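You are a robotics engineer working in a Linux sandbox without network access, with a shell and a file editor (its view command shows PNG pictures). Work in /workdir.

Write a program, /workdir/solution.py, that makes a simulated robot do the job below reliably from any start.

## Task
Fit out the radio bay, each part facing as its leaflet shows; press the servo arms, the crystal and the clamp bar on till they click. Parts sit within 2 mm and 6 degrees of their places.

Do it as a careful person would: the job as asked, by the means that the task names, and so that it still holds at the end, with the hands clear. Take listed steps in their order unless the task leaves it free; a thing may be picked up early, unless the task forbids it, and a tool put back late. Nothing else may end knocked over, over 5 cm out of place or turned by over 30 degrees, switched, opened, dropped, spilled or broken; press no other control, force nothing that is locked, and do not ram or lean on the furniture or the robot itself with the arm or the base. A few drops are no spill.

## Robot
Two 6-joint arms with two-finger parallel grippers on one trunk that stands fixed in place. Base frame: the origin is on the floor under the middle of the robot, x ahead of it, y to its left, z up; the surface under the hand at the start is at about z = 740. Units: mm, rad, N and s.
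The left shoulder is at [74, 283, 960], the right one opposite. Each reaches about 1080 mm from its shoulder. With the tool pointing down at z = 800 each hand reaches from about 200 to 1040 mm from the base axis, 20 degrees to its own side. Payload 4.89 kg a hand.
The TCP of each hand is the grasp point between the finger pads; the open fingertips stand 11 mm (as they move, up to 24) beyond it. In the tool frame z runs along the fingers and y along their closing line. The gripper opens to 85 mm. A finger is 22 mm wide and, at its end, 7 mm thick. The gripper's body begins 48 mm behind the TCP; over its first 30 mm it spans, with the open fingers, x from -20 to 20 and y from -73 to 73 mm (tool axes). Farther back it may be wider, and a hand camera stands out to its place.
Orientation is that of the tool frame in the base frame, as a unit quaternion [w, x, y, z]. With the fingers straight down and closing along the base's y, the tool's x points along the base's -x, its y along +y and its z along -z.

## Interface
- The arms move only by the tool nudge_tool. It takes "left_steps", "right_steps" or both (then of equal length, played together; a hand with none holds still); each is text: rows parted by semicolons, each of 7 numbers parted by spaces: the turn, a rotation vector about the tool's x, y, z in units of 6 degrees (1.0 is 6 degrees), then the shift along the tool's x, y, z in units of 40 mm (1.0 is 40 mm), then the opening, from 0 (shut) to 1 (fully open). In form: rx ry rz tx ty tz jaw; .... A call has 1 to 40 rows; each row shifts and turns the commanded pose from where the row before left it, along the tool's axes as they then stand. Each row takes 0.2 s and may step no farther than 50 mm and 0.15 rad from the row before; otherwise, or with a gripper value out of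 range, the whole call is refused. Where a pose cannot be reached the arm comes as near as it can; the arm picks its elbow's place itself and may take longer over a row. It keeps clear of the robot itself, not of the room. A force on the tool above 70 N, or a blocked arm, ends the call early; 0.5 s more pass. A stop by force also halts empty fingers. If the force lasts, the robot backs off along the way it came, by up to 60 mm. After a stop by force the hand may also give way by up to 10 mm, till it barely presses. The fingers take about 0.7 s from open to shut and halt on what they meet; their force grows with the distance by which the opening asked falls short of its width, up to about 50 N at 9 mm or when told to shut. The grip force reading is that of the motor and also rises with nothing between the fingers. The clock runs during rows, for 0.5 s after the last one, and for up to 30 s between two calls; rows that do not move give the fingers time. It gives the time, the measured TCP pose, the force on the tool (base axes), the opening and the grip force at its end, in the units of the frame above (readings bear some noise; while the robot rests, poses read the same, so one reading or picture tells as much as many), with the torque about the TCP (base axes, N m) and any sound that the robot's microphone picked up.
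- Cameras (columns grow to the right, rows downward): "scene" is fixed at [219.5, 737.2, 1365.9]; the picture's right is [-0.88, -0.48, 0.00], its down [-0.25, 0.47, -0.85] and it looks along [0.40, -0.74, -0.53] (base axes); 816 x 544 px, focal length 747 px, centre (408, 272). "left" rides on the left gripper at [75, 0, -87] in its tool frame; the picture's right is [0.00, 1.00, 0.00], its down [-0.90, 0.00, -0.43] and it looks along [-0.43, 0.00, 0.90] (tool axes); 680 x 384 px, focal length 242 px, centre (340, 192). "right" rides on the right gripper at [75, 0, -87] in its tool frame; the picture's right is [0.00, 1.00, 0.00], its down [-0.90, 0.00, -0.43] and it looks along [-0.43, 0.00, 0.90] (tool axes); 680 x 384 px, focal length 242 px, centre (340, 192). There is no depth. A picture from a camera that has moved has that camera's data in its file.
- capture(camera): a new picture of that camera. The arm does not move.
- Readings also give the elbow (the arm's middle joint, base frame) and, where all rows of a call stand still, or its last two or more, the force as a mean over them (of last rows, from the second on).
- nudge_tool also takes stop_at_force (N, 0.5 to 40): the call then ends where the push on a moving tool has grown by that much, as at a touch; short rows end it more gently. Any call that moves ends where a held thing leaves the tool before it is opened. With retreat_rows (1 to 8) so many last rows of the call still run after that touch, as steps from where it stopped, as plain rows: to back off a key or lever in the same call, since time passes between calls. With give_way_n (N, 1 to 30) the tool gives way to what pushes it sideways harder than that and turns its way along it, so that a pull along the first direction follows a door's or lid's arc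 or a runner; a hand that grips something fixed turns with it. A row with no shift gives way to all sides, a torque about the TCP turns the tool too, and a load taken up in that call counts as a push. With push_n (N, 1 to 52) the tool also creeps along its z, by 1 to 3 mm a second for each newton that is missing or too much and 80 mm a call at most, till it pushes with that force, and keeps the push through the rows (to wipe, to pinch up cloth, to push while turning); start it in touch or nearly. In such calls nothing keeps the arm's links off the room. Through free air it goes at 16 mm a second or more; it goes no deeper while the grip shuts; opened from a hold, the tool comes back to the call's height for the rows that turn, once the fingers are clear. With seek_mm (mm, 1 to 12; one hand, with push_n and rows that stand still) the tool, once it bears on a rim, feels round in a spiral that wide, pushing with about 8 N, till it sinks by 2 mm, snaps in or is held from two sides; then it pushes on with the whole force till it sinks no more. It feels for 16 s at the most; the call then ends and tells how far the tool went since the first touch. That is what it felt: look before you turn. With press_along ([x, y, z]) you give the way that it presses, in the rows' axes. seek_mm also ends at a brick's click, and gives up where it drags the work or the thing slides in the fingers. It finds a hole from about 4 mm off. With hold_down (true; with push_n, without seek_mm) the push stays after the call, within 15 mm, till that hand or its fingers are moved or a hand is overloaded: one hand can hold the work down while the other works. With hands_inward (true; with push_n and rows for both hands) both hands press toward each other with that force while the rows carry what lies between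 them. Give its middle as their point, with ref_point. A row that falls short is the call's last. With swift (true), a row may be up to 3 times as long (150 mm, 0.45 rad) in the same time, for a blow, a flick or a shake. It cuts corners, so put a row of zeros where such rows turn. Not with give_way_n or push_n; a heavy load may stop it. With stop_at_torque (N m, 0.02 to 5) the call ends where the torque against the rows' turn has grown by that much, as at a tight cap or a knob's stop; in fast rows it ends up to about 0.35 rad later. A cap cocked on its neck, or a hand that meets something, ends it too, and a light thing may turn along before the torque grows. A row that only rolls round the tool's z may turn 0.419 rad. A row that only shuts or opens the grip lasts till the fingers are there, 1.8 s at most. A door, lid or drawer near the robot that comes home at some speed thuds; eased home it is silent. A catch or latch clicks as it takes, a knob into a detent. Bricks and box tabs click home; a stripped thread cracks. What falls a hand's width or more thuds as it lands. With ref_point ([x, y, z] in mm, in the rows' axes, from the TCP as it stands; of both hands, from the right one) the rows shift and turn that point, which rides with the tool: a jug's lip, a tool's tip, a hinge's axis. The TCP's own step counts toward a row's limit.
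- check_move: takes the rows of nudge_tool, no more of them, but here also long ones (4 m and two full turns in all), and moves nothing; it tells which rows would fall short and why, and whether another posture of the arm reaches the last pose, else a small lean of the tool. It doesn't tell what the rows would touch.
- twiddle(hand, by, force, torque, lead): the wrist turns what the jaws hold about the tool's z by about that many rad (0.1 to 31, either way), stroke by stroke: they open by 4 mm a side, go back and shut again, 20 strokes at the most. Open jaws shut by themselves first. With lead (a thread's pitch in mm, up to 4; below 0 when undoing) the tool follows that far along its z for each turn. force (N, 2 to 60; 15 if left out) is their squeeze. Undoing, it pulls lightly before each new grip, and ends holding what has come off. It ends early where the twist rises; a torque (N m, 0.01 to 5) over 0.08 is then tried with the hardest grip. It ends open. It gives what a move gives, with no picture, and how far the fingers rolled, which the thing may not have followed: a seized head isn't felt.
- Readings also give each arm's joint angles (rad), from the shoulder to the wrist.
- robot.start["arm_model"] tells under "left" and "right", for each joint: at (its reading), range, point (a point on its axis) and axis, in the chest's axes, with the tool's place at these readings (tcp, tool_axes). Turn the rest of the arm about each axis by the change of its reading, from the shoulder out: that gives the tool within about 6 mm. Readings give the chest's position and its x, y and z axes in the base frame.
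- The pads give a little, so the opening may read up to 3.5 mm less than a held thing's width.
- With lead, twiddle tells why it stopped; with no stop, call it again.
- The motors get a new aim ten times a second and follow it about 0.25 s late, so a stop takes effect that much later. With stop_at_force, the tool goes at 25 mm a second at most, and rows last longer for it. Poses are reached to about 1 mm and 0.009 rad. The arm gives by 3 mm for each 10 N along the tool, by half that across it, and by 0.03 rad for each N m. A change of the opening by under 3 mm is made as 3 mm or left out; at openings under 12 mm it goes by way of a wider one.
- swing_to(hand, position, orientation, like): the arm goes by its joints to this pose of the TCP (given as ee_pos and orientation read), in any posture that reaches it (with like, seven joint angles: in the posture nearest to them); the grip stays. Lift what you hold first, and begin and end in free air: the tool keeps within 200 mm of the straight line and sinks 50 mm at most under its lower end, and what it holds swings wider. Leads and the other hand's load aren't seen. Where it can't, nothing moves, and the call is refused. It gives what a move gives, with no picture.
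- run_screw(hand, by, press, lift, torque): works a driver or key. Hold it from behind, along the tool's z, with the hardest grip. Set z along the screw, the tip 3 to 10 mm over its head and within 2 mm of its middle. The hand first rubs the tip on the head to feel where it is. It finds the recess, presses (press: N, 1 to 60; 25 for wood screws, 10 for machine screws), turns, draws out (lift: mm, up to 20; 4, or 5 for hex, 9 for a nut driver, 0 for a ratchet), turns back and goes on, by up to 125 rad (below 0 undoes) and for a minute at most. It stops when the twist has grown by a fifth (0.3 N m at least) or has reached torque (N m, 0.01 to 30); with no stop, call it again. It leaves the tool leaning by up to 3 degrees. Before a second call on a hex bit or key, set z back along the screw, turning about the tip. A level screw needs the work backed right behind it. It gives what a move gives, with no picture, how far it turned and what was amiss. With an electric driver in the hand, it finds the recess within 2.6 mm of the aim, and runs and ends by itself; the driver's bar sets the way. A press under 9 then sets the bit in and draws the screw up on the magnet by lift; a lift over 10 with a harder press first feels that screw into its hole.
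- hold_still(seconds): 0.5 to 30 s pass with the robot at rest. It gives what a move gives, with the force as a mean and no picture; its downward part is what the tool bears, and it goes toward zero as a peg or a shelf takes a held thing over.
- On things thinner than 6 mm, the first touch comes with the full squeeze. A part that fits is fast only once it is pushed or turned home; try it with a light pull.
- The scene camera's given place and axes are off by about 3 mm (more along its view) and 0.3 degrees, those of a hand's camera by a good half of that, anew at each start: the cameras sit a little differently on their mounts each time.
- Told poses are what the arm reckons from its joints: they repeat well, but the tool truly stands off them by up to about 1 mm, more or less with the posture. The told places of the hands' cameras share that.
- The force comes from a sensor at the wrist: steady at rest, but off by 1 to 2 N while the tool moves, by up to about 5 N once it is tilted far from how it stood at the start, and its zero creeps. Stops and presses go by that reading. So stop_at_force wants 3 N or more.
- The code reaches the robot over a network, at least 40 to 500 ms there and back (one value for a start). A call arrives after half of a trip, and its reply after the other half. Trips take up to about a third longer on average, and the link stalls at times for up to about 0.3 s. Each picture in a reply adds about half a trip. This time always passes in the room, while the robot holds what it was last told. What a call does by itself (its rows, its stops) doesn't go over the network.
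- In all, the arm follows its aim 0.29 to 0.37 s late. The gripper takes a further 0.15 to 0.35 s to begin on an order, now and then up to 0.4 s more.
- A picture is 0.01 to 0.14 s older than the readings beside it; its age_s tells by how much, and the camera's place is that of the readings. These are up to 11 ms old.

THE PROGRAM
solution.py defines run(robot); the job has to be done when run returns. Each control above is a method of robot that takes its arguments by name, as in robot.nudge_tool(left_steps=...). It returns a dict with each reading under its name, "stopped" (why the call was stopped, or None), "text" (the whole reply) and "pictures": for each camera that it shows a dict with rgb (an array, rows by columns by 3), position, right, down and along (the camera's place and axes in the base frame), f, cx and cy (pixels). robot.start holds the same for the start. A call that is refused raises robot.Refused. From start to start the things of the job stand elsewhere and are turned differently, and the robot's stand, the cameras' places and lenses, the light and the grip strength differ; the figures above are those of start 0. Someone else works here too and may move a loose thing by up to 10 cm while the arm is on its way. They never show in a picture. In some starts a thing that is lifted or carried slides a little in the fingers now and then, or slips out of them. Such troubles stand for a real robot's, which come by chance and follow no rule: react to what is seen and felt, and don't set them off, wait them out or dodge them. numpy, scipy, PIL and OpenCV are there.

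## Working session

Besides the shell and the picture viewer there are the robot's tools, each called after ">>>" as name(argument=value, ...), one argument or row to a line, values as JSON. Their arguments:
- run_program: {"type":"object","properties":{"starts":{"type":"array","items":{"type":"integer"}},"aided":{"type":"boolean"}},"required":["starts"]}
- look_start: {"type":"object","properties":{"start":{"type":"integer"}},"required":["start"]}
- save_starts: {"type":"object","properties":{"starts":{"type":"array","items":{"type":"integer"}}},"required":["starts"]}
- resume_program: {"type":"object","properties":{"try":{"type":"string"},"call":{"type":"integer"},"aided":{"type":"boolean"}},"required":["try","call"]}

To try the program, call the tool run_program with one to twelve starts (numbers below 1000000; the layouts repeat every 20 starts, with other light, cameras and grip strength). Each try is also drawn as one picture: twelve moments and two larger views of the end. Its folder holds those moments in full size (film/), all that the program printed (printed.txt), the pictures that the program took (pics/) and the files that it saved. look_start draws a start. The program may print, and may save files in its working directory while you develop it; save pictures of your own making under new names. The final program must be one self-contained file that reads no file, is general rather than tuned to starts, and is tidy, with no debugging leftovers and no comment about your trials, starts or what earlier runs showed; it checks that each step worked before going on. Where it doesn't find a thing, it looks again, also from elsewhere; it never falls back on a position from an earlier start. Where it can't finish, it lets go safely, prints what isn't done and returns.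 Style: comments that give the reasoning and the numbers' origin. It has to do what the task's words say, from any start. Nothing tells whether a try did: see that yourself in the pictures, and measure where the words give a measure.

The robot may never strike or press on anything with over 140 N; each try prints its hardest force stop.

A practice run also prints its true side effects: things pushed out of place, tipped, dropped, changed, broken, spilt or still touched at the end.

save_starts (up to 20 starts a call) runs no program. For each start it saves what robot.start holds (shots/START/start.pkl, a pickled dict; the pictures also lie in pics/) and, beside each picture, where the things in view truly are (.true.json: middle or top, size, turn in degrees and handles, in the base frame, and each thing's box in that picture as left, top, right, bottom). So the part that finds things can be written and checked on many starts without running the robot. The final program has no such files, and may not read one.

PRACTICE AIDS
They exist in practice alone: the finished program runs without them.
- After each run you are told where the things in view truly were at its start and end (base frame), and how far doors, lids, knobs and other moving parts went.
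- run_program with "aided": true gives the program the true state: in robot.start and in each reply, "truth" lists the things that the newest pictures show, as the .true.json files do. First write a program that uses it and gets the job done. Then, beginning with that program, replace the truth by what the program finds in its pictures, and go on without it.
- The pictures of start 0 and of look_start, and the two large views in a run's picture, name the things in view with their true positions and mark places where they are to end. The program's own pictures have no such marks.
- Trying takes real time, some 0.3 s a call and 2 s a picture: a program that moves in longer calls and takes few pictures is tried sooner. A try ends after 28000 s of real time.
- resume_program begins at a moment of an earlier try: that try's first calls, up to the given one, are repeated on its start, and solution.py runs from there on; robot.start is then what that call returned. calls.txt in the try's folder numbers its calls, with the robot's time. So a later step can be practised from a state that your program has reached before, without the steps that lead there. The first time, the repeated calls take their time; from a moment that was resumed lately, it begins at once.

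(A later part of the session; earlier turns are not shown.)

```bash
cd /workdir && ls && ls src dev runs && wc -l src/* && cat src/10_geometry.py src/20_models.py
```

```text
__pycache__
dev
pics
runs
shots
solution.py
src
start0
dev:
base0.py
base1.py
both.sh
build.sh
colours.pkl
common.py
dimfit.py
dims.json
exp1.py
exp2.py
exp3.py
exp4.py
expbase.py
fit005.pkl
lib.py
m1.png
m2.png
models_p.py
mont.py
pics.py
pr.sh
rect.py
show.py
t1.py
t10.py
t11.py
t12.py
t13.py
t2.py
t3.py
t4.py
t5.py
t6.py
t7.py
t8.py
t9.py
tail.py

runs:
002_start2
003_start2
004_start2
005_start2
006_start2
007_start2
008_start2
009_start100
009_start101
009_start102
009_start103
009_start105
009_start106
009_start107
009_start108
009_start109
009_start4
010_start110
010_start111
010_start112
010_start113
010_start114
010_start115
010_start116
010_start117
010_start118
010_start119
011_start200
012_start201
012_start202
012_start203
012_start204
012_start205
012_start206
012_start207
012_start208
012_start209
012_start210

src:
10_geometry.py
20_models.py
30_views.py
35_finding.py
40_hand.py
50_planning.py
60_job.py
  182 src/10_geometry.py
  166 src/20_models.py
  243 src/30_views.py
  152 src/35_finding.py
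  138 src/40_hand.py
  194 src/50_planning.py
  364 src/60_job.py
 1439 total
from copy import copy
from dataclasses import dataclass
from functools import cached_property, lru_cache
from itertools import islice

import cv2
import numpy as np
from scipy import ndimage
from scipy.spatial import ConvexHull
from scipy.spatial.transform import Rotation

# ------------------------------------------------------------------------------------------------
# Poses: 4 x 4 matrices, mm. Angles are degrees unless a name says otherwise.
# ------------------------------------------------------------------------------------------------

TABLE = 740.0  # height of the table top, from the robot's data sheet


def shift(x=0.0, y=0.0, z=0.0):
    pose = np.eye(4)
    pose[:3, 3] = x, y, z
    return pose


def turn(x=0.0, y=0.0, z=0.0):
    """A turn by this rotation vector."""
    pose = np.eye(4)
    pose[:3, :3] = Rotation.from_rotvec([x, y, z], degrees=True).as_matrix()
    return pose


def inv(pose):
    return np.linalg.inv(pose)


def apply(pose, points):
    return np.asarray(points, float) @ pose[:3, :3].T + pose[:3, 3]


def rotvec(pose):
    return Rotation.from_matrix(pose[:3, :3]).as_rotvec(degrees=True)


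def twist(pose):
    """Shift and rotation vector of a pose, as six numbers."""
    return np.r_[pose[:3, 3], rotvec(pose)]


def from_twist(six):
    return shift(*six[:3]) @ turn(*six[3:])


def apart(a, b):
    """Distance and angle between two poses."""
    six = twist(inv(a) @ b)
    return np.linalg.norm(six[:3]), np.linalg.norm(six[3:])


def heading(vector):
    return np.degrees(np.arctan2(vector[1], vector[0]))


def wrap(angle):
    return (angle + 180.0) % 360.0 - 180.0


DOWN = turn(y=180)  # fingers down, closing along the base's y, the camera on the robot's side


# ------------------------------------------------------------------------------------------------
# Shapes: every thing is a set of painted convex solids. They serve both to predict outlines in a
# picture and to keep the hand clear of things.
# ------------------------------------------------------------------------------------------------

(PALE, BLACK, BLUE, BRASS, YELLOW, ORANGE, TEAL, RED, WOOD, BROWN,
 GREEN, WHITE, STEEL, SHADE, VEIL) = range(15)
NOTHING = -1  # a ray that meets no solid; VEIL marks solids that hide things but are not matched


class Solid:
    """The convex hull of some points, with its planes and with samples along its edges."""

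    def __init__(self, points, paint):
        hull = ConvexHull(points)
        self.paint = paint
        self.corners = hull.points[hull.vertices]
        self.centre = (self.corners.min(0) + self.corners.max(0)) / 2
        self.radius = np.linalg.norm(self.corners - self.centre, axis=1).max()
        self.planes = hull.equations[np.unique(hull.equations.round(5), axis=0, return_index=True)[1]]
        self.triangles, self.normals = hull.points[hull.simplices], hull.equations[:, :3]
        samples = []
        for i, neighbours in enumerate(hull.neighbors):
            for k, j in enumerate(neighbours):
                one, other = hull.equations[[i, j], :3]
                if j > i and one @ other < 0.99999:
                    a, b = hull.points[np.delete(hull.simplices[i], k)]
                    length = np.linalg.norm(b - a)
                    count = max(1, round(length / (1.5 if length < 60 else 3.0)))
                    for part in (np.arange(count) + 0.5) / count:
                        samples.append(np.r_[a + part * (b - a), (b - a) / count, one, other])
        self.edges = np.array(samples)  # point, its stretch of the edge, and the normals of the two faces


def box(xs, ys, zs, paint):
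    """xs, ys, zs: from and to, or one number for a half width about zero."""
    spans = [(-s, s) if np.isscalar(s) else s for s in (xs, ys, zs)]
    return Solid([(x, y, z) for x in spans[0] for y in spans[1] for z in spans[2]], paint)


def lathe(x, y, profile, paint):
    """A round solid with an upright axis; profile lists (radius, z)."""
    angles = np.arange(20) * np.pi / 10
    return Solid([(x + r * np.cos(a), y + r * np.sin(a), z) for r, z in profile for a in angles], paint)


def rod(x, y, radius, zs, paint):
    return lathe(x, y, [(radius, z) for z in zs], paint)


def rounded(half_x, half_y, zs, radius, paint):
    """A box with all its edges rounded."""
    steps = np.radians([0, 22.5, 45, 67.5, 90] if radius > 2 else [0, 45, 90])
    ball = np.array([(np.cos(a) * np.cos(b), np.sin(a) * np.cos(b), np.sin(b)) for a in steps for b in steps])
    corner = np.array([half_x, half_y, (zs[1] - zs[0]) / 2]) - radius + radius * ball
    signs = [(x, y, z) for x in (-1, 1) for y in (-1, 1) for z in (-1, 1)]
    return Solid(np.vstack([corner * s for s in signs]) + [0, 0, (zs[0] + zs[1]) / 2], paint)


def frame(x, y, inner, wall, zs, paint):
    """Four walls round an opening with the half widths inner."""
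    a, b = inner
    return [box((x + s * a, x + s * (a + wall)), (y - b - wall, y + b + wall), zs, paint) for s in (-1, 1)] + \
           [box((x - a, x + a), (y + s * b, y + s * (b + wall)), zs, paint) for s in (-1, 1)]


class Shape:
    def __init__(self, solids):
        self.solids = solids
        self.paints = np.array([s.paint for s in solids])
        self.corners = np.vstack([s.corners for s in solids])
        self.low, self.high = self.corners.min(0), self.corners.max(0)
        self.centre = (self.low + self.high) / 2
        self.radius = np.linalg.norm(self.corners - self.centre, axis=1).max()
        self.edges = np.vstack([s.edges for s in solids])
        self.owner = np.concatenate([np.full(len(s.edges), i) for i, s in enumerate(solids)])

    @cached_property
    def surface(self):
        """Points spread evenly over the outside: the points, normals, paints, and each one's area."""
        triangles = np.vstack([s.triangles for s in self.solids])
        normals = np.vstack([s.normals for s in self.solids])
        paints = np.concatenate([np.full(len(s.normals), s.paint) for s in self.solids])
        sides = triangles[:, 1:] - triangles[:, :1]
        areas = np.linalg.norm(np.cross(sides[:, 0], sides[:, 1]), axis=1) / 2 * (paints != VEIL)
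        dice = np.random.default_rng(0)
        picks = dice.choice(len(areas), 4000, p=areas / areas.sum())
        points = np.einsum("nk,nkd->nd", dice.dirichlet([1, 1, 1], len(picks)), triangles[picks])
        bare = np.flatnonzero(self.distance(points + 0.02 * normals[picks]) > 0)[:700]
        return points[bare], normals[picks[bare]], paints[picks[bare]], areas.sum() / (bare[-1] + 1)

    def cast(self, eye, rays):
        """For unit rays from eye (own frame): distance to the first solid met, and its index."""
        depth = np.full(len(rays), np.inf)
        index = np.full(len(rays), NOTHING)
        for i, solid in enumerate(self.solids):
            to = solid.centre - eye
            near = np.flatnonzero(to @ to - (rays @ to) ** 2 < solid.radius ** 2)
            if len(near):
                slope = rays[near] @ solid.planes[:, :3].T
                slope[slope == 0] = 1e-12
                reach = -(solid.planes[:, :3] @ eye + solid.planes[:, 3]) / slope
                enter = np.where(slope < 0, reach, -np.inf).max(1)
                leave = np.where(slope > 0, reach, np.inf).min(1)
                hit = (enter < leave) & (enter > 0) & (enter < depth[near])
                depth[near[hit]], index[near[hit]] = enter[hit], i
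        return depth, index

    def distance(self, points):
        """How far points (own frame) are outside the shape, at least; below zero inside."""
        return np.min([(points @ s.planes[:, :3].T + s.planes[:, 3]).max(1) for s in self.solids], axis=0)




# ------------------------------------------------------------------------------------------------
# The kit and the hand. Sizes are measured on the things; a part's origin is the middle of its
# underside, with y along its length. The bay's x runs from the posts toward the servo cut-outs.
# ------------------------------------------------------------------------------------------------

SIGNS = (-1, 1)
DECK = 42.3  # top of the bay's deck
SHAFT_Y, SLOT_Y = 10.0, -12.0  # the servo's shaft and the receiver's crystal slot, off the middle
SERVO_XS, RECEIVER_X, PACK_X = (12.0, 57.0, 102.0), -38.0, -97.0

SERVO = Shape(
    [rounded(10, 20, (0, 37.2), 1.7, BLACK), box(8.9, 26.9, (25.1, 28), BLACK),
     rod(0, SHAFT_Y, 7.5, (37.2, 40.1), BLUE), lathe(0, SHAFT_Y, [(2.8, 40.1), (2.8, 44.2), (2, 45)], BRASS)]
    + [rod(a * 5, b * 23.9, 1.7, (28, 28.3), BRASS) for a in SIGNS for b in SIGNS]
    + [box((a * 10, a * 10.1), 16, (5, 20.7), STEEL) for a in SIGNS])

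RECEIVER = Shape(
    [rounded(15, 23, (0, 18.4), 1.4, TEAL), box(12.45, (-1.35, 10.5), (18.4, 18.5), WHITE),
     box(12, (13, 22), (18.4, 19.2), BLACK), box(3.8, (SLOT_Y - 6.6, SLOT_Y + 6.6), (18.4, 18.45), SHADE)])

PACK = Shape([rounded(14.2, 25.75, (0, 29), 6, YELLOW)])

CRYSTAL = Shape([rounded(2.95, 5.8, (0, 11.2), 1, STEEL), rounded(3.55, 6.6, (10.2, 22.8), 0.6, ORANGE)])

ARM = Shape(
    [rod(0, 0, 5.7, (0, 5.5), STEEL), rod(0, 0, 5.7, (5.5, 9.4), WHITE)]  # the hub looks grey in the blades' shade
    + [Solid([(a * x, b * y, z) for x, y in ((3.65, 4), (2.55, 17.8), (1.55, 18.8)) for a in SIGNS
              for z in (5.5, 9.2)], WHITE) for b in SIGNS]
    + [rod(0, b * y, 0.8, (9.2, 9.25), SHADE) for b in SIGNS for y in (9.5, 13, 16.5)])

BAR = Shape([box(6.8, 43, (0, 7.75), BLUE)] + [rod(0, b * 35.5, 3.15, (7.75, 7.8), SHADE) for b in SIGNS])


def bay_shape():
    # Only the upper rims of the cut-outs show as clean edges, so the deck is modelled as a skin.
    skin = (DECK - 0.3, DECK)
    xs = [-127.2] + [x + s * 10.75 for x in SERVO_XS for s in SIGNS] + [127.2]
    solids = [box((xs[k], xs[k + 1]), 20.75, skin, WOOD) for k in (0, 2, 4, 6)]
    solids += [box(123.2, 43.75, (5, skin[0]), SHADE), box(138, 61, (0, 5), VEIL)]
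    solids += frame(RECEIVER_X, 0, (15.7, 23.7), 3.7, (DECK, 47.5), BLACK)
    solids += frame(PACK_X, 0, (15.2, 26.7), 3.6, (DECK, 49.4), BLACK)
    for s in SIGNS:
        solids += [box(127.2, (s * 20.75, s * 43.75), skin, WOOD),
                   box((s * 127.2, s * 123.2), 43.75, (5, skin[0]), WOOD),
                   box(127.8, (s * 43.75, s * 48), (5, 43.8), RED),
                   rod(PACK_X, s * 35.5, 4.5, (DECK, 71.6), BRASS),
                   lathe(PACK_X, s * 35.5, [(2.55, 71.6), (2.55, 80.4), (0.8, 82.9)], BRASS)]
    return Shape(solids)


BAY = bay_shape()

PEG_XS, BLOCK_X = (-82.5, -47.5, -12.5), 82.5  # where the board holds the arms and the bar
BOARD = Shape([box(102.5, 46, (0, 7.65), BROWN)] + [rod(x, 0, 4.5, (7.65, 19.9), BROWN) for x in PEG_XS]
              + [box((23, 37), 10, (7.65, 15), BROWN)]
              + [box((BLOCK_X - 7, BLOCK_X + 7), (s * 20, s * 30), (7.65, 18.1), BROWN) for s in SIGNS])

TRAY = Shape([box(52, 137, (0, 2), GREEN)] + frame(0, 0, (52, 137), 3, (0, 35), GREEN))

# The leaflet on its easel, from the middle of its foot, with 20 mm to spare at the sides.
LEAFLET_WIDTH, LEAFLET_LENGTH, LEAFLET_SLOPE = 420, 305, 60
LEAFLET = Shape([Solid([(x, s * (LEAFLET_WIDTH / 2 + 20), z) for x, z in ((0, 0), (155, 268), (200, 0))
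                        for s in SIGNS], VEIL)])

# Room that the arms keep out of: the trunk, and from the tray's middle, the other job's motor
# stand to its right and leaflet behind it.
TRUNK = Shape([box((-100, 170), 600, (0, 1100), VEIL)])
BEYOND_TRAY = Shape([box((-150, 400), (-500, -130), (0, 190), VEIL),
                     Solid([(x, y, z) for x, z in ((175, 0), (330, 270), (400, 0)) for y in (-500, 0)], VEIL)])

UPRIGHT, OVERTURNED = np.eye(4), turn(y=180)
ON_SIDE, ON_END = (turn(y=90), turn(y=-90)), (turn(x=90), turn(x=-90))


class Hold:
    """Where a part can be pinched: along which of its axes, and the box whose faces take the pads."""

    def __init__(self, axis, xs, ys, zs):
        corners = box(xs, ys, zs, VEIL).corners
        low, high = corners.min(0), corners.max(0)
        self.axis, self.centre, self.half = axis, (low + high) / 2, (high - low) / 2
        self.width = 2 * self.half[axis]
        self.face = np.stack(np.meshgrid(*np.linspace(low, high, 11).T), -1).reshape(-1, 3)


@dataclass(eq=False)
class Kind:
    name: str
    shape: Shape
    keys: tuple  # the paints that give it away
    rests: tuple = (UPRIGHT,)  # the ways it can lie, the usual one first
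    holds: tuple = ()  # the first one leaves the part free to go into its place
    entry: float = 0.0  # how high over its seat it meets the rim of its place
    yaws: tuple = (0,)  # the turns that leave it facing the same
    clicks: bool = False


bay_kind, board_kind, tray_kind = Kind("bay", BAY, (RED,)), Kind("board", BOARD, (BROWN,)), Kind("tray", TRAY, (GREEN,))
ANY_WAY = (UPRIGHT, *ON_SIDE, *ON_END, OVERTURNED)
servo = Kind("servo", SERVO, (BLUE, BLACK), ANY_WAY,
             (Hold(0, 10, 11, (27.5, 37.2)), Hold(1, 8.9, 26.9, (25.1, 28))), 25.1)
receiver = Kind("receiver", RECEIVER, (TEAL,), ANY_WAY,
                (Hold(0, 15, 11, (7.5, 17)), Hold(1, 11, 23, (2, 17))), 5.2)
pack = Kind("pack", PACK, (YELLOW,), (UPRIGHT, ON_END[0]),
            (Hold(0, 14.2, 11, (9.5, 23)), Hold(1, 8, 25.75, (6, 23))), 7.1, (0, 180))
crystal = Kind("crystal", CRYSTAL, (ORANGE,), (ON_SIDE[0], UPRIGHT, ON_END[0], OVERTURNED),
               (Hold(1, 3.5, 6.6, (13, 22.8)), Hold(0, 3.55, 6.6, (10.5, 22.8))), 7.6, (0, 180), True)
arm = Kind("servo arm", ARM, (WHITE,), (UPRIGHT, OVERTURNED, ON_SIDE[0]),
           (Hold(0, 5.7, 1.5, (2.5, 9.4)), Hold(1, 1.5, 18.8, (5.5, 9.2))), 4.5, (0, 180), True)
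bar = Kind("clamp bar", BAR, (BLUE,), (UPRIGHT, ON_SIDE[0]), (Hold(0, 6.8, 11, (2.5, 7.75)),), 11.0, (0, 180), True)


@dataclass(eq=False)
class Place:
    kind: Kind
    seat: np.ndarray  # the part's pose when home, in the bay or on its host
    host: "Place" = None
    found: np.ndarray = None  # once filled: the part's pose in the bay, as measured


def leaflet_steps():
    """The places in the order of the leaflet's steps. The middle servo faces the other way."""
    servos = [Place(servo, shift(x, 0, DECK - servo.entry) @ turn(z=yaw)) for x, yaw in zip(SERVO_XS, (0, 180, 0))]
    arms = [Place(arm, shift(0, SHAFT_Y, 40.6), host) for host in servos]
    radio = Place(receiver, shift(RECEIVER_X, 0, DECK))
    return [*servos, *arms, radio, Place(crystal, shift(0, SLOT_Y, 10.85), radio),
            Place(pack, shift(PACK_X, 0, DECK)), Place(bar, shift(PACK_X, 0, 72.3))]


PAD_WIDTH, PAD_THICKNESS, PAD_LENGTH = 21.8, 6.8, 37.6


def fingertip(gap):
    """How far the fingertips stand beyond the TCP: they swing on links of 57.5 mm, from 24 mm
    when shut to 11 mm when open."""
    return np.sqrt(57.5 ** 2 - (gap / 2 - 5.5) ** 2) - 33.2


@lru_cache(None)
def gripper(gap):
    """The hand in its tool frame. Only the pads are exact; the rest errs on the large side."""
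    half, tip = gap / 2, fingertip(gap)
    corner = [(PAD_WIDTH / 2 - 4.5 + 4.5 * np.cos(a), tip - 4.5 + 4.5 * np.sin(a)) for a in np.radians([0, 30, 60, 90])]
    solids = [Solid([(a * x, s * y, z) for x, z in corner + [(PAD_WIDTH / 2, tip - PAD_LENGTH)] for a in SIGNS
                     for y in (half, half + PAD_THICKNESS)], BLACK) for s in SIGNS]
    knuckle, elbow = (half + 7.7, tip - 44.5), (half + 25.6, tip - 51)
    ring = [(np.cos(a), np.sin(a)) for a in np.arange(8) * np.pi / 4]
    for width, ends, radius in ((8, [(half + 9, tip - 12), (half + 10, tip - 40)], 5), (14, [knuckle, elbow], 7),
                                (20, [knuckle, (13.2, -77.5)], 7), (14, [elbow, (64, -82)], 8)):
        solids += [Solid([(a * width, s * (y + radius * c), z + radius * d) for a in SIGNS for y, z in ends
                          for c, d in ring], VEIL) for s in SIGNS]
    return Shape(solids + [box(20, 30, (-70, -48), VEIL), rod(0, 0, 40, (-240, -62), VEIL)])


# Each paint's colour where the table shows as TABLE_RGB, and how far its tint and its brightness
# (a logarithm) stray with light, shade and grain. SHADE is the inside of a hole, of any tint.
TABLE_RGB = np.array([165.0, 158.0, 143.0])
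PALETTE = {PALE: ((155, 148, 133), 0.02, 0.25), BLACK: ((36, 34, 32), 0.055, 0.33),
           BLUE: ((37, 55, 96), 0.025, 0.3), BRASS: ((88, 62, 18), 0.05, 0.33),
           YELLOW: ((138, 113, 28), 0.02, 0.25), ORANGE: ((138, 73, 30), 0.03, 0.27),
           TEAL: ((38, 61, 62), 0.03, 0.28), RED: ((92, 34, 33), 0.035, 0.27),
           WOOD: ((132, 109, 79), 0.015, 0.24), BROWN: ((78, 59, 43), 0.02, 0.25),
           GREEN: ((40, 75, 42), 0.04, 0.35), WHITE: ((160, 157, 150), 0.02, 0.25),
           STEEL: ((100, 97, 92), 0.035, 0.33), SHADE: ((24, 23, 21), 0.5, 0.4)}
```

```bash
cd /workdir && cat src/30_views.py src/35_finding.py
```

```text
# ------------------------------------------------------------------------------------------------
# Pictures
# ------------------------------------------------------------------------------------------------

# The hand camera in the tool frame, from the data sheet: columns are right, down, along, place.
MOUNT = np.array([[0.0, -0.9026, -0.4305, 75.0],
                  [1.0, 0.0, 0.0, 0.0],
                  [0.0, -0.4305, 0.9026, -87.0],
                  [0.0, 0.0, 0.0, 1.0]])
MOUNT[:3, :3] = Rotation.from_matrix(MOUNT[:3, :3]).as_matrix()


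def camera_pose(picture):
    pose = shift(*picture["position"])
    axes = np.column_stack([picture["right"], picture["down"], picture["along"]])
    pose[:3, :3] = Rotation.from_matrix(axes).as_matrix()
    return pose


def table_colour(rgb):
    """The colour of the table, which is the large, nearly grey area in a picture's upper half.
    Where it is burnt out, its tint is taken from its shadows and its level from its dimmest channel."""
    pixels = rgb[:rgb.shape[0] * 5 // 9:2, ::2].reshape(-1, 3).astype(float)
    grey = pixels[np.ptp(pixels, axis=1) < 0.3 * pixels.max(1)]
    colour = np.percentile(grey, 65, axis=0)
    if colour.max() < 250:
        return colour
    unburnt = grey[(grey.max(1) < 250) & (grey.max(1) > 225)]
    tint = np.median(unburnt, axis=0) if len(unburnt) > 50 else TABLE_RGB
    return tint / tint.min() * (colour.min() if colour.min() < 250 else 265.0)


def colour_features(colours):
    """Redness, blueness and brightness of colours given relative to the table's; shade changes
    mainly the last. The added 0.1 calms the grain in dark areas."""
    red, green, blue = np.moveaxis(colours, -1, 0)
    level = np.maximum(red + green + blue, 0) / 3 + 0.1
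    return np.stack([(red - green) / level, (blue - green) / level, np.log(level)], axis=-1)


class View:
    """A picture with its camera, and with the hand that hides a part of it."""

    def __init__(self, picture, pose, white, tool, gap):
        self.pose, self.tool, self.white = pose, tool, white
        self.f = picture["f"]
        self.middle = np.array([picture["cx"], picture["cy"]]) - 0.5  # pixel centres are whole numbers
        self.size = np.array(picture["rgb"].shape[1::-1])
        self.colours = cv2.GaussianBlur(picture["rgb"].astype(np.float32) / np.float32(white), (0, 0), 0.6)
        self.fingers = (gripper(round(gap * 2) / 2), tool)

    def judge(self, colours):
        """For each paint, how it fares against the one that goes best with a colour: 0 to 1."""
        features = colour_features(colours)
        like = np.empty(features.shape[:-1] + (len(PALETTE),), np.float32)
        for paint, (rgb, tint_spread, level_spread) in PALETTE.items():
            typical = colour_features(np.minimum(rgb / TABLE_RGB, 255 / self.white))
            # Sheen washes a colour out by a fifth or so, but hardly changes its hue.
            strength = np.hypot(*typical[:2])
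            scale = np.diag(1 / np.array([tint_spread + 0.2 * strength, tint_spread + 0.025 * strength, level_spread]))
            off = (features - np.float32(typical)) @ np.float32(turn(z=heading(typical))[:3, :3] @ scale)
            like[..., paint] = 1 / (1 + np.einsum("...k,...k", off, off) / 6)
        like = np.square(np.square(like))
        return np.minimum(like / np.maximum(like[..., :SHADE].max(-1, keepdims=True), 0.02), 1)

    @cached_property
    def odds(self):
        return self.judge(self.colours)

    @cached_property
    def clear(self):
        """The pixels that the hand doesn't hide."""
        return self.expect([]) == NOTHING

    def expect(self, things):
        """The paint that each pixel should show, worked out for every third one."""
        columns, rows = np.meshgrid(*(np.arange(1.0, n + 1, 3) for n in self.size))
        paints = self.cast(np.column_stack([columns.ravel(), rows.ravel()]), things)[3].reshape(rows.shape)
        return paints.repeat(3, 0).repeat(3, 1)[:self.size[1], :self.size[0]]

    def project(self, points):
        local = apply(inv(self.pose), points)
        return self.middle + self.f * local[..., :2] / np.maximum(local[..., 2:], 1.0)

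    def inside(self, pixels, margin=1):
        return ((pixels >= margin) & (pixels <= self.size - 1 - margin)).all(-1)

    def rays(self, pixels):
        local = np.concatenate([(pixels - self.middle) / self.f, np.ones(pixels.shape[:-1] + (1,))], -1)
        return local @ self.pose[:3, :3].T / np.linalg.norm(local, axis=-1, keepdims=True)

    def on_level(self, pixels, z):
        """Where the rays through pixels meet the height z."""
        rays, eye = self.rays(np.asarray(pixels, float)), self.pose[:3, 3]
        return eye + rays * (z - eye[2]) / np.minimum(rays[..., 2:], -1e-3)

    def cast(self, pixels, things):
        """What pixels show of things (shape, pose): depth, number of the thing and solid, paint."""
        rays = self.rays(pixels)
        depth = np.full(len(rays), np.inf)
        thing, solid, paint = np.full((3, len(rays)), NOTHING)
        for number, (shape, pose) in enumerate([*things, self.fingers]):
            found, index = shape.cast(apply(inv(pose), self.pose[:3, 3]), rays @ pose[:3, :3])
            nearer = found < depth
            depth[nearer], thing[nearer], solid[nearer] = found[nearer], number, index[nearer]
            paint[nearer] = shape.paints[index[nearer]]
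        return depth, thing, solid, paint


def sample(image, pixels):
    """Bilinear samples; pixels has two axes before the last."""
    spots = pixels.astype(np.float32)
    return cv2.remap(image, spots[..., 0], spots[..., 1], cv2.INTER_LINEAR, borderMode=cv2.BORDER_REPLICATE)


def gains(view, shape, poses):
    """For many poses at once: by how many pixels the shape's right paints outnumber the wrong."""
    points, normals, paints, area = shape.surface
    local = np.float32(inv(view.pose) @ poses)
    seen = local[:, :3, :3] @ np.float32(points.T) + local[:, :3, 3:]
    depth = np.maximum(seen[:, 2], 10)
    covered = np.maximum(-(seen * (local[:, :3, :3] @ np.float32(normals.T))).sum(1), 0) / depth ** 3
    column, row = (np.rint(view.middle[k] + view.f * seen[:, k] / depth).astype(int) for k in (0, 1))
    inside = (column >= 0) & (column < view.size[0]) & (row >= 0) & (row < view.size[1])
    column, row = column * inside, row * inside
    votes = (2 * view.odds[row, column, paints] - 1) * (inside & view.clear[row, column])
    return (covered * votes).sum(1) * area * view.f ** 2


def search(views, shape, seeds, spread, axes=np.eye(4), rounds=5):
    """The pose near one of the seeds that covers the right paints best. spread: how far to look,
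    along and about these axes. Each round scatters the best so far half as widely as the last."""
    dice = np.random.default_rng(0)
    best = np.array(seeds)
    for scale in 0.5 ** np.arange(rounds):
        poses = best[np.arange(360) % len(best)]
        six = dice.uniform(-scale, scale, (len(poses), 6)) * spread
        six[:len(best)] = 0
        pivots = poses[:, :3, :3] @ shape.centre + poses[:, :3, 3]
        poses[:, :3, :3] = Rotation.from_rotvec(six[:, 3:] @ axes[:3, :3].T, degrees=True).as_matrix() @ poses[:, :3, :3]
        poses[:, :3, 3] = pivots + six[:, :3] @ axes[:3, :3].T - poses[:, :3, :3] @ shape.centre
        scores = sum(gains(view, shape, poses) for view in views)
        best = poses[np.argsort(-scores)[:12]]
    return best[0], scores.max()


def agreement(view, shape, pose, others):
    """How much of the shape's near side is in sight, and how well its paints agree there; 0 to 1."""
    points, normals, paints, _ = shape.surface
    sight = apply(inv(pose), view.pose[:3, 3]) - points
    distance = np.linalg.norm(sight, axis=1)
    weights = np.maximum((sight * normals).sum(1), 0) / distance
    pixels = view.project(apply(pose, points))
    seen = np.flatnonzero((weights > 0) & view.inside(pixels))
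    seen = seen[view.cast(pixels[seen], [(shape, pose), *others])[0] > distance[seen] - 1.0]
    column, row = np.rint(pixels[seen]).astype(int).T
    total = weights[seen].sum() + 1e-9
    return total / (weights.sum() + 1e-9), weights[seen] @ view.odds[row, column, paints[seen]] / total


def outline(view, shape, pose, others):
    """The points where the shape's paint should change in the picture. Gives for each the point
    (own frame), its weight, its pixel, the outward normal in the picture and the paints on both sides."""
    eye = apply(inv(pose), view.pose[:3, 3])
    to_eye = eye - shape.edges[:, :3]
    facing = [(to_eye * shape.edges[:, k:k + 3]).sum(1) > 0 for k in (6, 9)]
    keep = np.flatnonzero((facing[0] != facing[1]) & (shape.paints[shape.owner] != VEIL))
    keep = keep[view.inside(view.project(apply(pose, shape.edges[keep, :3])), 4)]
    edges, owner = shape.edges[keep], shape.owner[keep]
    pixels = view.project(apply(pose, edges[:, :3]))
    along = view.project(apply(pose, edges[:, :3] + edges[:, 3:6])) - pixels
    lengths = np.linalg.norm(along, axis=1) + 1e-9
    normals = along[:, ::-1] * [1, -1] / lengths[:, None]
    outward = view.project(apply(pose, edges[:, :3] + 0.1 * (edges[:, 6:9] + edges[:, 9:12]))) - pixels
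    normals *= np.sign((normals * outward).sum(1, keepdims=True))
    things = [(shape, pose), *others]
    _, thing, solid, inner = view.cast(pixels - normals, things)
    depth, _, _, outer = view.cast(pixels + normals, things)
    good = (thing == 0) & (solid == owner) & (outer != inner) & (outer != VEIL)
    good &= depth > np.linalg.norm(to_eye[keep], axis=1) - 2.0  # not the rim of something nearer
    weights = np.minimum(lengths / 2, 1)  # samples less than 2 px apart tell nothing new
    return edges[good, :3], weights[good], pixels[good], normals[good], inner[good], outer[good]


def find_edges(view, pixels, normals, inner, outer, reach):
    """Along each normal: the offset (px) of the step from the inner paint to the outer, and how
    much to trust it."""
    offsets = np.arange(-reach - 3, reach + 3.01, 0.5)
    colours = sample(view.colours, pixels[:, None] + offsets[None, :, None] * normals[:, None])
    odds = view.judge(colours)
    rows = np.arange(len(pixels))
    own = odds[rows, :, inner]
    unknown = np.isin(outer, (NOTHING, SHADE))[:, None]
    beyond = np.where(unknown, 1 - 0.9 * own, odds[rows, :, outer] * (1 - 0.5 * own))
    step = np.zeros(own.shape)
    step[:, 1:-1] = np.linalg.norm(colours[:, 2:] - colours[:, :-2], axis=-1)
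    # The paints are judged 1.5 and 2.5 px to each side, where the blur has faded.
    score = step[:, 6:-6] * (np.maximum(own[:, 3:-9], own[:, 1:-11]) + 0.02)
    score *= np.maximum(beyond[:, 9:-3], beyond[:, 11:-1]) + 0.1
    score *= np.exp(-0.5 * (offsets[6:-6] / reach) ** 2)
    best = score.argmax(1) + 6
    for _ in range(2):  # climb to the very top of the step, then take its centre of mass
        best = np.clip(best + step[rows[:, None], best[:, None] + [-1, 0, 1]].argmax(1) - 1, 4, len(offsets) - 5)
    around = best[:, None] + np.arange(-3, 4)
    mass = np.maximum(step[rows[:, None], around] - 0.5 * step[rows, best][:, None], 0) + 1e-9
    return (mass * offsets[around]).sum(1) / mass.sum(1), np.clip(score.max(1) / 0.04, 0, 1)


def fit(views, shape, pose, slack, others=(), reaches=(6, 4, 2.5, 2, 2), axes=np.eye(4)):
    """Moves a shape till its outline lies on the edges in the views. slack: how far it may be off,
    along and about these axes. Gives the pose and the share of the outline that was found."""
    start, moved, share = pose, np.zeros(6), 0.0
    pivot, axes = apply(pose, shape.centre), axes[:3, :3]
    slack = np.asarray(slack, float) + 1e-4
    for reach in reaches:
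        rows, misses, trusts, total = [], [], [], 0.0
        for view in views:
            points, weights, pixels, normals, inner, outer = outline(view, shape, pose, others)
            if len(points):
                miss, trust = find_edges(view, pixels, normals, inner, outer, reach)
                world = apply(pose, points)
                lever = world - apply(pose, shape.centre)
                motions = list(axes.T) + [np.cross(axis, lever) * np.pi / 180 for axis in axes.T]
                rows.append(np.column_stack([((view.project(world + 0.01 * m) - pixels) * normals).sum(1) * 100
                                             for m in motions]))
                misses.append(miss)
                trusts.append(trust * weights)
                total += weights.sum()
        if not rows:
            return start, 0.0
        rows, misses, trusts = np.vstack(rows), np.concatenate(misses), np.concatenate(trusts)
        step = np.zeros(6)
        for width in np.geomspace(reach, max(0.5, reach / 5), 6):
            # Neighbouring samples err together, so each counts as if it were good to 1 px only.
            weights = trusts / (1 + ((misses - rows @ step) / width) ** 2) ** 2
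            step = np.linalg.solve(rows.T * weights @ rows + np.diag(slack ** -2),
                                   rows.T @ (weights * misses) - moved / slack ** 2)
        moved += step
        pose = shift(*(pivot + axes @ moved[:3])) @ turn(*(axes @ moved[3:])) @ shift(*-pivot) @ start
        share = trusts @ (np.abs(misses - rows @ step) < 1.0) / total
    return pose, share


# ------------------------------------------------------------------------------------------------
# Finding things
# ------------------------------------------------------------------------------------------------

SURE, LIKELY = 0.55, 0.3  # qualities: a clean match has 0.6 to 0.9, a chance one 0.2 at most


def middle(shape, pose):
    return apply(pose, shape.centre)


def laid(shape, rest, place, yaw):
    """The shape at rest with its middle over this place and its underside at that height."""
    pose = turn(z=yaw) @ rest
    return shift(*(place - np.r_[middle(shape, pose)[:2], apply(pose, shape.corners)[:, 2].min()])) @ pose


def spun(shape, pose, angle):
    """The pose turned about the upright through the shape's middle."""
    pivot = middle(shape, pose)
    return shift(*pivot) @ turn(z=angle) @ shift(*-pivot) @ pose


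def ground(place, things):
    """The height of what lies under a place: the table or one of the things."""
    eye, level = np.r_[place[:2], TABLE + 300], TABLE
    for shape, pose in things:
        level = max(level, eye[2] - shape.cast(apply(inv(pose), eye), -pose[2:3, :3])[0][0])
    return level


def nearby(things, shape, pose, reach=150):
    return [(s, p) for s, p in things
            if np.linalg.norm(middle(s, p) - middle(shape, pose)) < s.radius + shape.radius + reach]


def patches(view, kind, things):
    """Patches of a kind's paints that the known things don't explain: x, y and area (mm2)."""
    expected = view.expect(things)
    for paint in kind.keys:
        explained = ndimage.binary_dilation((expected == paint) | (expected == VEIL) | ~view.clear, iterations=3)
        mask = ndimage.binary_opening((view.odds[..., paint] > 0.6) & ~explained, np.ones((2, 2)))
        _, _, stats, centres = cv2.connectedComponentsWithStats(np.uint8(mask))
        for count, centre in zip(stats[1:, cv2.CC_STAT_AREA], centres[1:]):
            place = view.on_level(centre, TABLE + kind.shape.centre[2])
            area = count * (apply(inv(view.pose), place)[2] / view.f) ** 2
            if count >= 8 and area < 3 * kind.shape.radius ** 2 and 200 < place[0] < 1000 and abs(place[1]) < 600:
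                yield place[0], place[1], area


def quality(views, shape, pose, things):
    """How well both paints and outline agree, 0 to 1, over the views that show the shape."""
    weights, marks = [0.05], [0.0]
    for view in views:
        seen, agree = agreement(view, shape, pose, things)
        _, lengths, pixels, normals, inner, outer = outline(view, shape, pose, things)
        if seen > 0.2 and len(pixels) > 10:
            miss, trust = find_edges(view, pixels, normals, inner, outer, 2.5)
            weights.append(seen ** 2)
            marks.append(agree * np.average(trust * (np.abs(miss) < 1.5), weights=lengths))
    return np.average(marks, weights=weights)


def best_views(views, place):
    views = [view for view in views if view.inside(view.project(place))]
    return sorted(views, key=lambda view: np.linalg.norm(view.pose[:3, 3] - place))[:4]


def track(views, shape, pose, things, spread=8, angle=6):
    """Finds a shape near a pose, as if slid on its support. Gives its pose and the quality."""
    views, things = best_views(views, middle(shape, pose)), nearby(things, shape, pose)
    if not views:
        return pose, 0.0
    guesses = pose, search(views, shape, [pose], [spread, spread, 0, 0, 0, angle])[0]
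    fits = [fit(views, shape, guess, [4, 4, 0, 0, 0, 6], things, reaches=(4, 2.5, 2))[0] for guess in guesses]
    return best([(p, quality(views, shape, p, things)) for p in fits])


def propped(views, shape, pose, things):
    """Like track, for a part that may lean on something; that takes two views."""
    views, things = best_views(views, middle(shape, pose)), nearby(things, shape, pose)
    if len(views) < 2:
        return pose, 0.0
    seeds = [shift(z=z) @ pose for z in (0, 6, 12)]
    pose, _ = search(views, shape, [search(views, shape, seeds, [8, 8, 6, 35, 35, 20])[0]], [3, 3, 3, 12, 12, 8])
    pose, _ = fit(views, shape, pose, [3, 3, 3, 8, 8, 6], things, reaches=(4, 2.5, 2, 2))
    return pose, quality(views, shape, pose, things) - 0.05  # the more freedom, the easier a match


def best(trials):
    return max(trials, key=lambda trial: trial[1])


def locate(views, kind, place, things):
    """The pose and quality of a kind that lies somehow near a place (x, y)."""
    shape = kind.shape
    supports = [thing for thing in things if thing[0] in (BAY, BOARD, TRAY)]
    floor = np.r_[place, ground(place, supports) if kind.holds else TABLE]
    views, spread = best_views(views, floor), max(12, shape.radius / 2)
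    trials = [(shift(*floor), 0.0)]
    for rest in kind.rests if views else ():
        seeds = [laid(shape, rest, floor, yaw) for yaw in range(0, 360, 30)]
        pose, gain = search(views, shape, seeds, [spread, spread, 0, 0, 0, 15])
        if gain > 0:  # most things look nearly the same when turned end for end, so both ways are tried
            trials += [track(views, shape, spun(shape, pose, yaw), things) for yaw in (0, 180)]
        if best(trials)[1] > SURE:
            return best(trials)
    likeliest = sorted(trials, key=lambda trial: -trial[1])[:3]
    return best(trials + [propped(views, shape, pose, things) for pose, mark in likeliest if mark > 0.15 and kind.holds])


def find(views, kind, count, things):
    """Up to count poses of a kind that isn't among the known things."""
    spots = np.array([spot for view in views for spot in patches(view, kind, things)]).reshape(-1, 3)
    shape, found = kind.shape, []
    for _ in range(30):
        if not len(spots) or sum(mark > SURE for _, mark in found) == count:
            break
        near = np.linalg.norm(spots[:, None, :2] - spots[:, :2], axis=-1) < max(15, 0.6 * shape.radius)
        cluster = near[(near @ np.sqrt(spots[:, 2])).argmax()]
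        pose, mark = locate(views, kind, np.average(spots[cluster, :2], 0, spots[cluster, 2]), things)
        spots = spots[~cluster]
        taken = [(shape, p) for p, _ in found] + [thing for thing in things if thing[0] is shape]
        if mark > LIKELY and all(np.linalg.norm(middle(*thing) - middle(shape, pose)) > 15 for thing in taken):
            found.append((pose, mark))
            spots = spots[np.linalg.norm(spots[:, :2] - middle(shape, pose)[:2], axis=1) > shape.radius]
    return [pose for pose, _ in sorted(found, key=lambda trial: -trial[1])[:count]]


def find_leaflet(views):
    """Sweeps a plane with the leaflet's slope through the room till the print on it falls in the
    same place in all views."""
    step = 5.0
    across, up = np.meshgrid(np.arange(-400, 480, step), np.arange(10, LEAFLET_LENGTH, step))
    face = apply(turn(y=-LEAFLET_SLOPE), np.stack([up, across, 0 * up], -1))
    prints = []
    for view in views:
        level = np.log(view.colours.mean(-1) + 0.1)
        detail = cv2.GaussianBlur(level, (0, 0), 1.2) - cv2.GaussianBlur(level, (0, 0), 5)
        prints.append(np.tanh(15 * detail) * ndimage.binary_erosion(view.clear, iterations=8))
    most, found = 0.0, None
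    for foot in np.arange(650, 1000, step):
        for yaw in range(-12, 13, 2):
            pose = shift(foot, 0, TABLE) @ turn(z=yaw)
            seen = np.array([sample(p, view.project(apply(pose, face))) for p, view in zip(prints, views)])
            match = (seen.sum(0) ** 2 - (seen ** 2).sum(0)).sum(0)
            windows = np.convolve(match, np.ones(int(LEAFLET_WIDTH / step)), "same")
            if windows.max() > most:
                most, found = windows.max(), pose @ shift(y=across[0, windows.argmax()])
    return found
```

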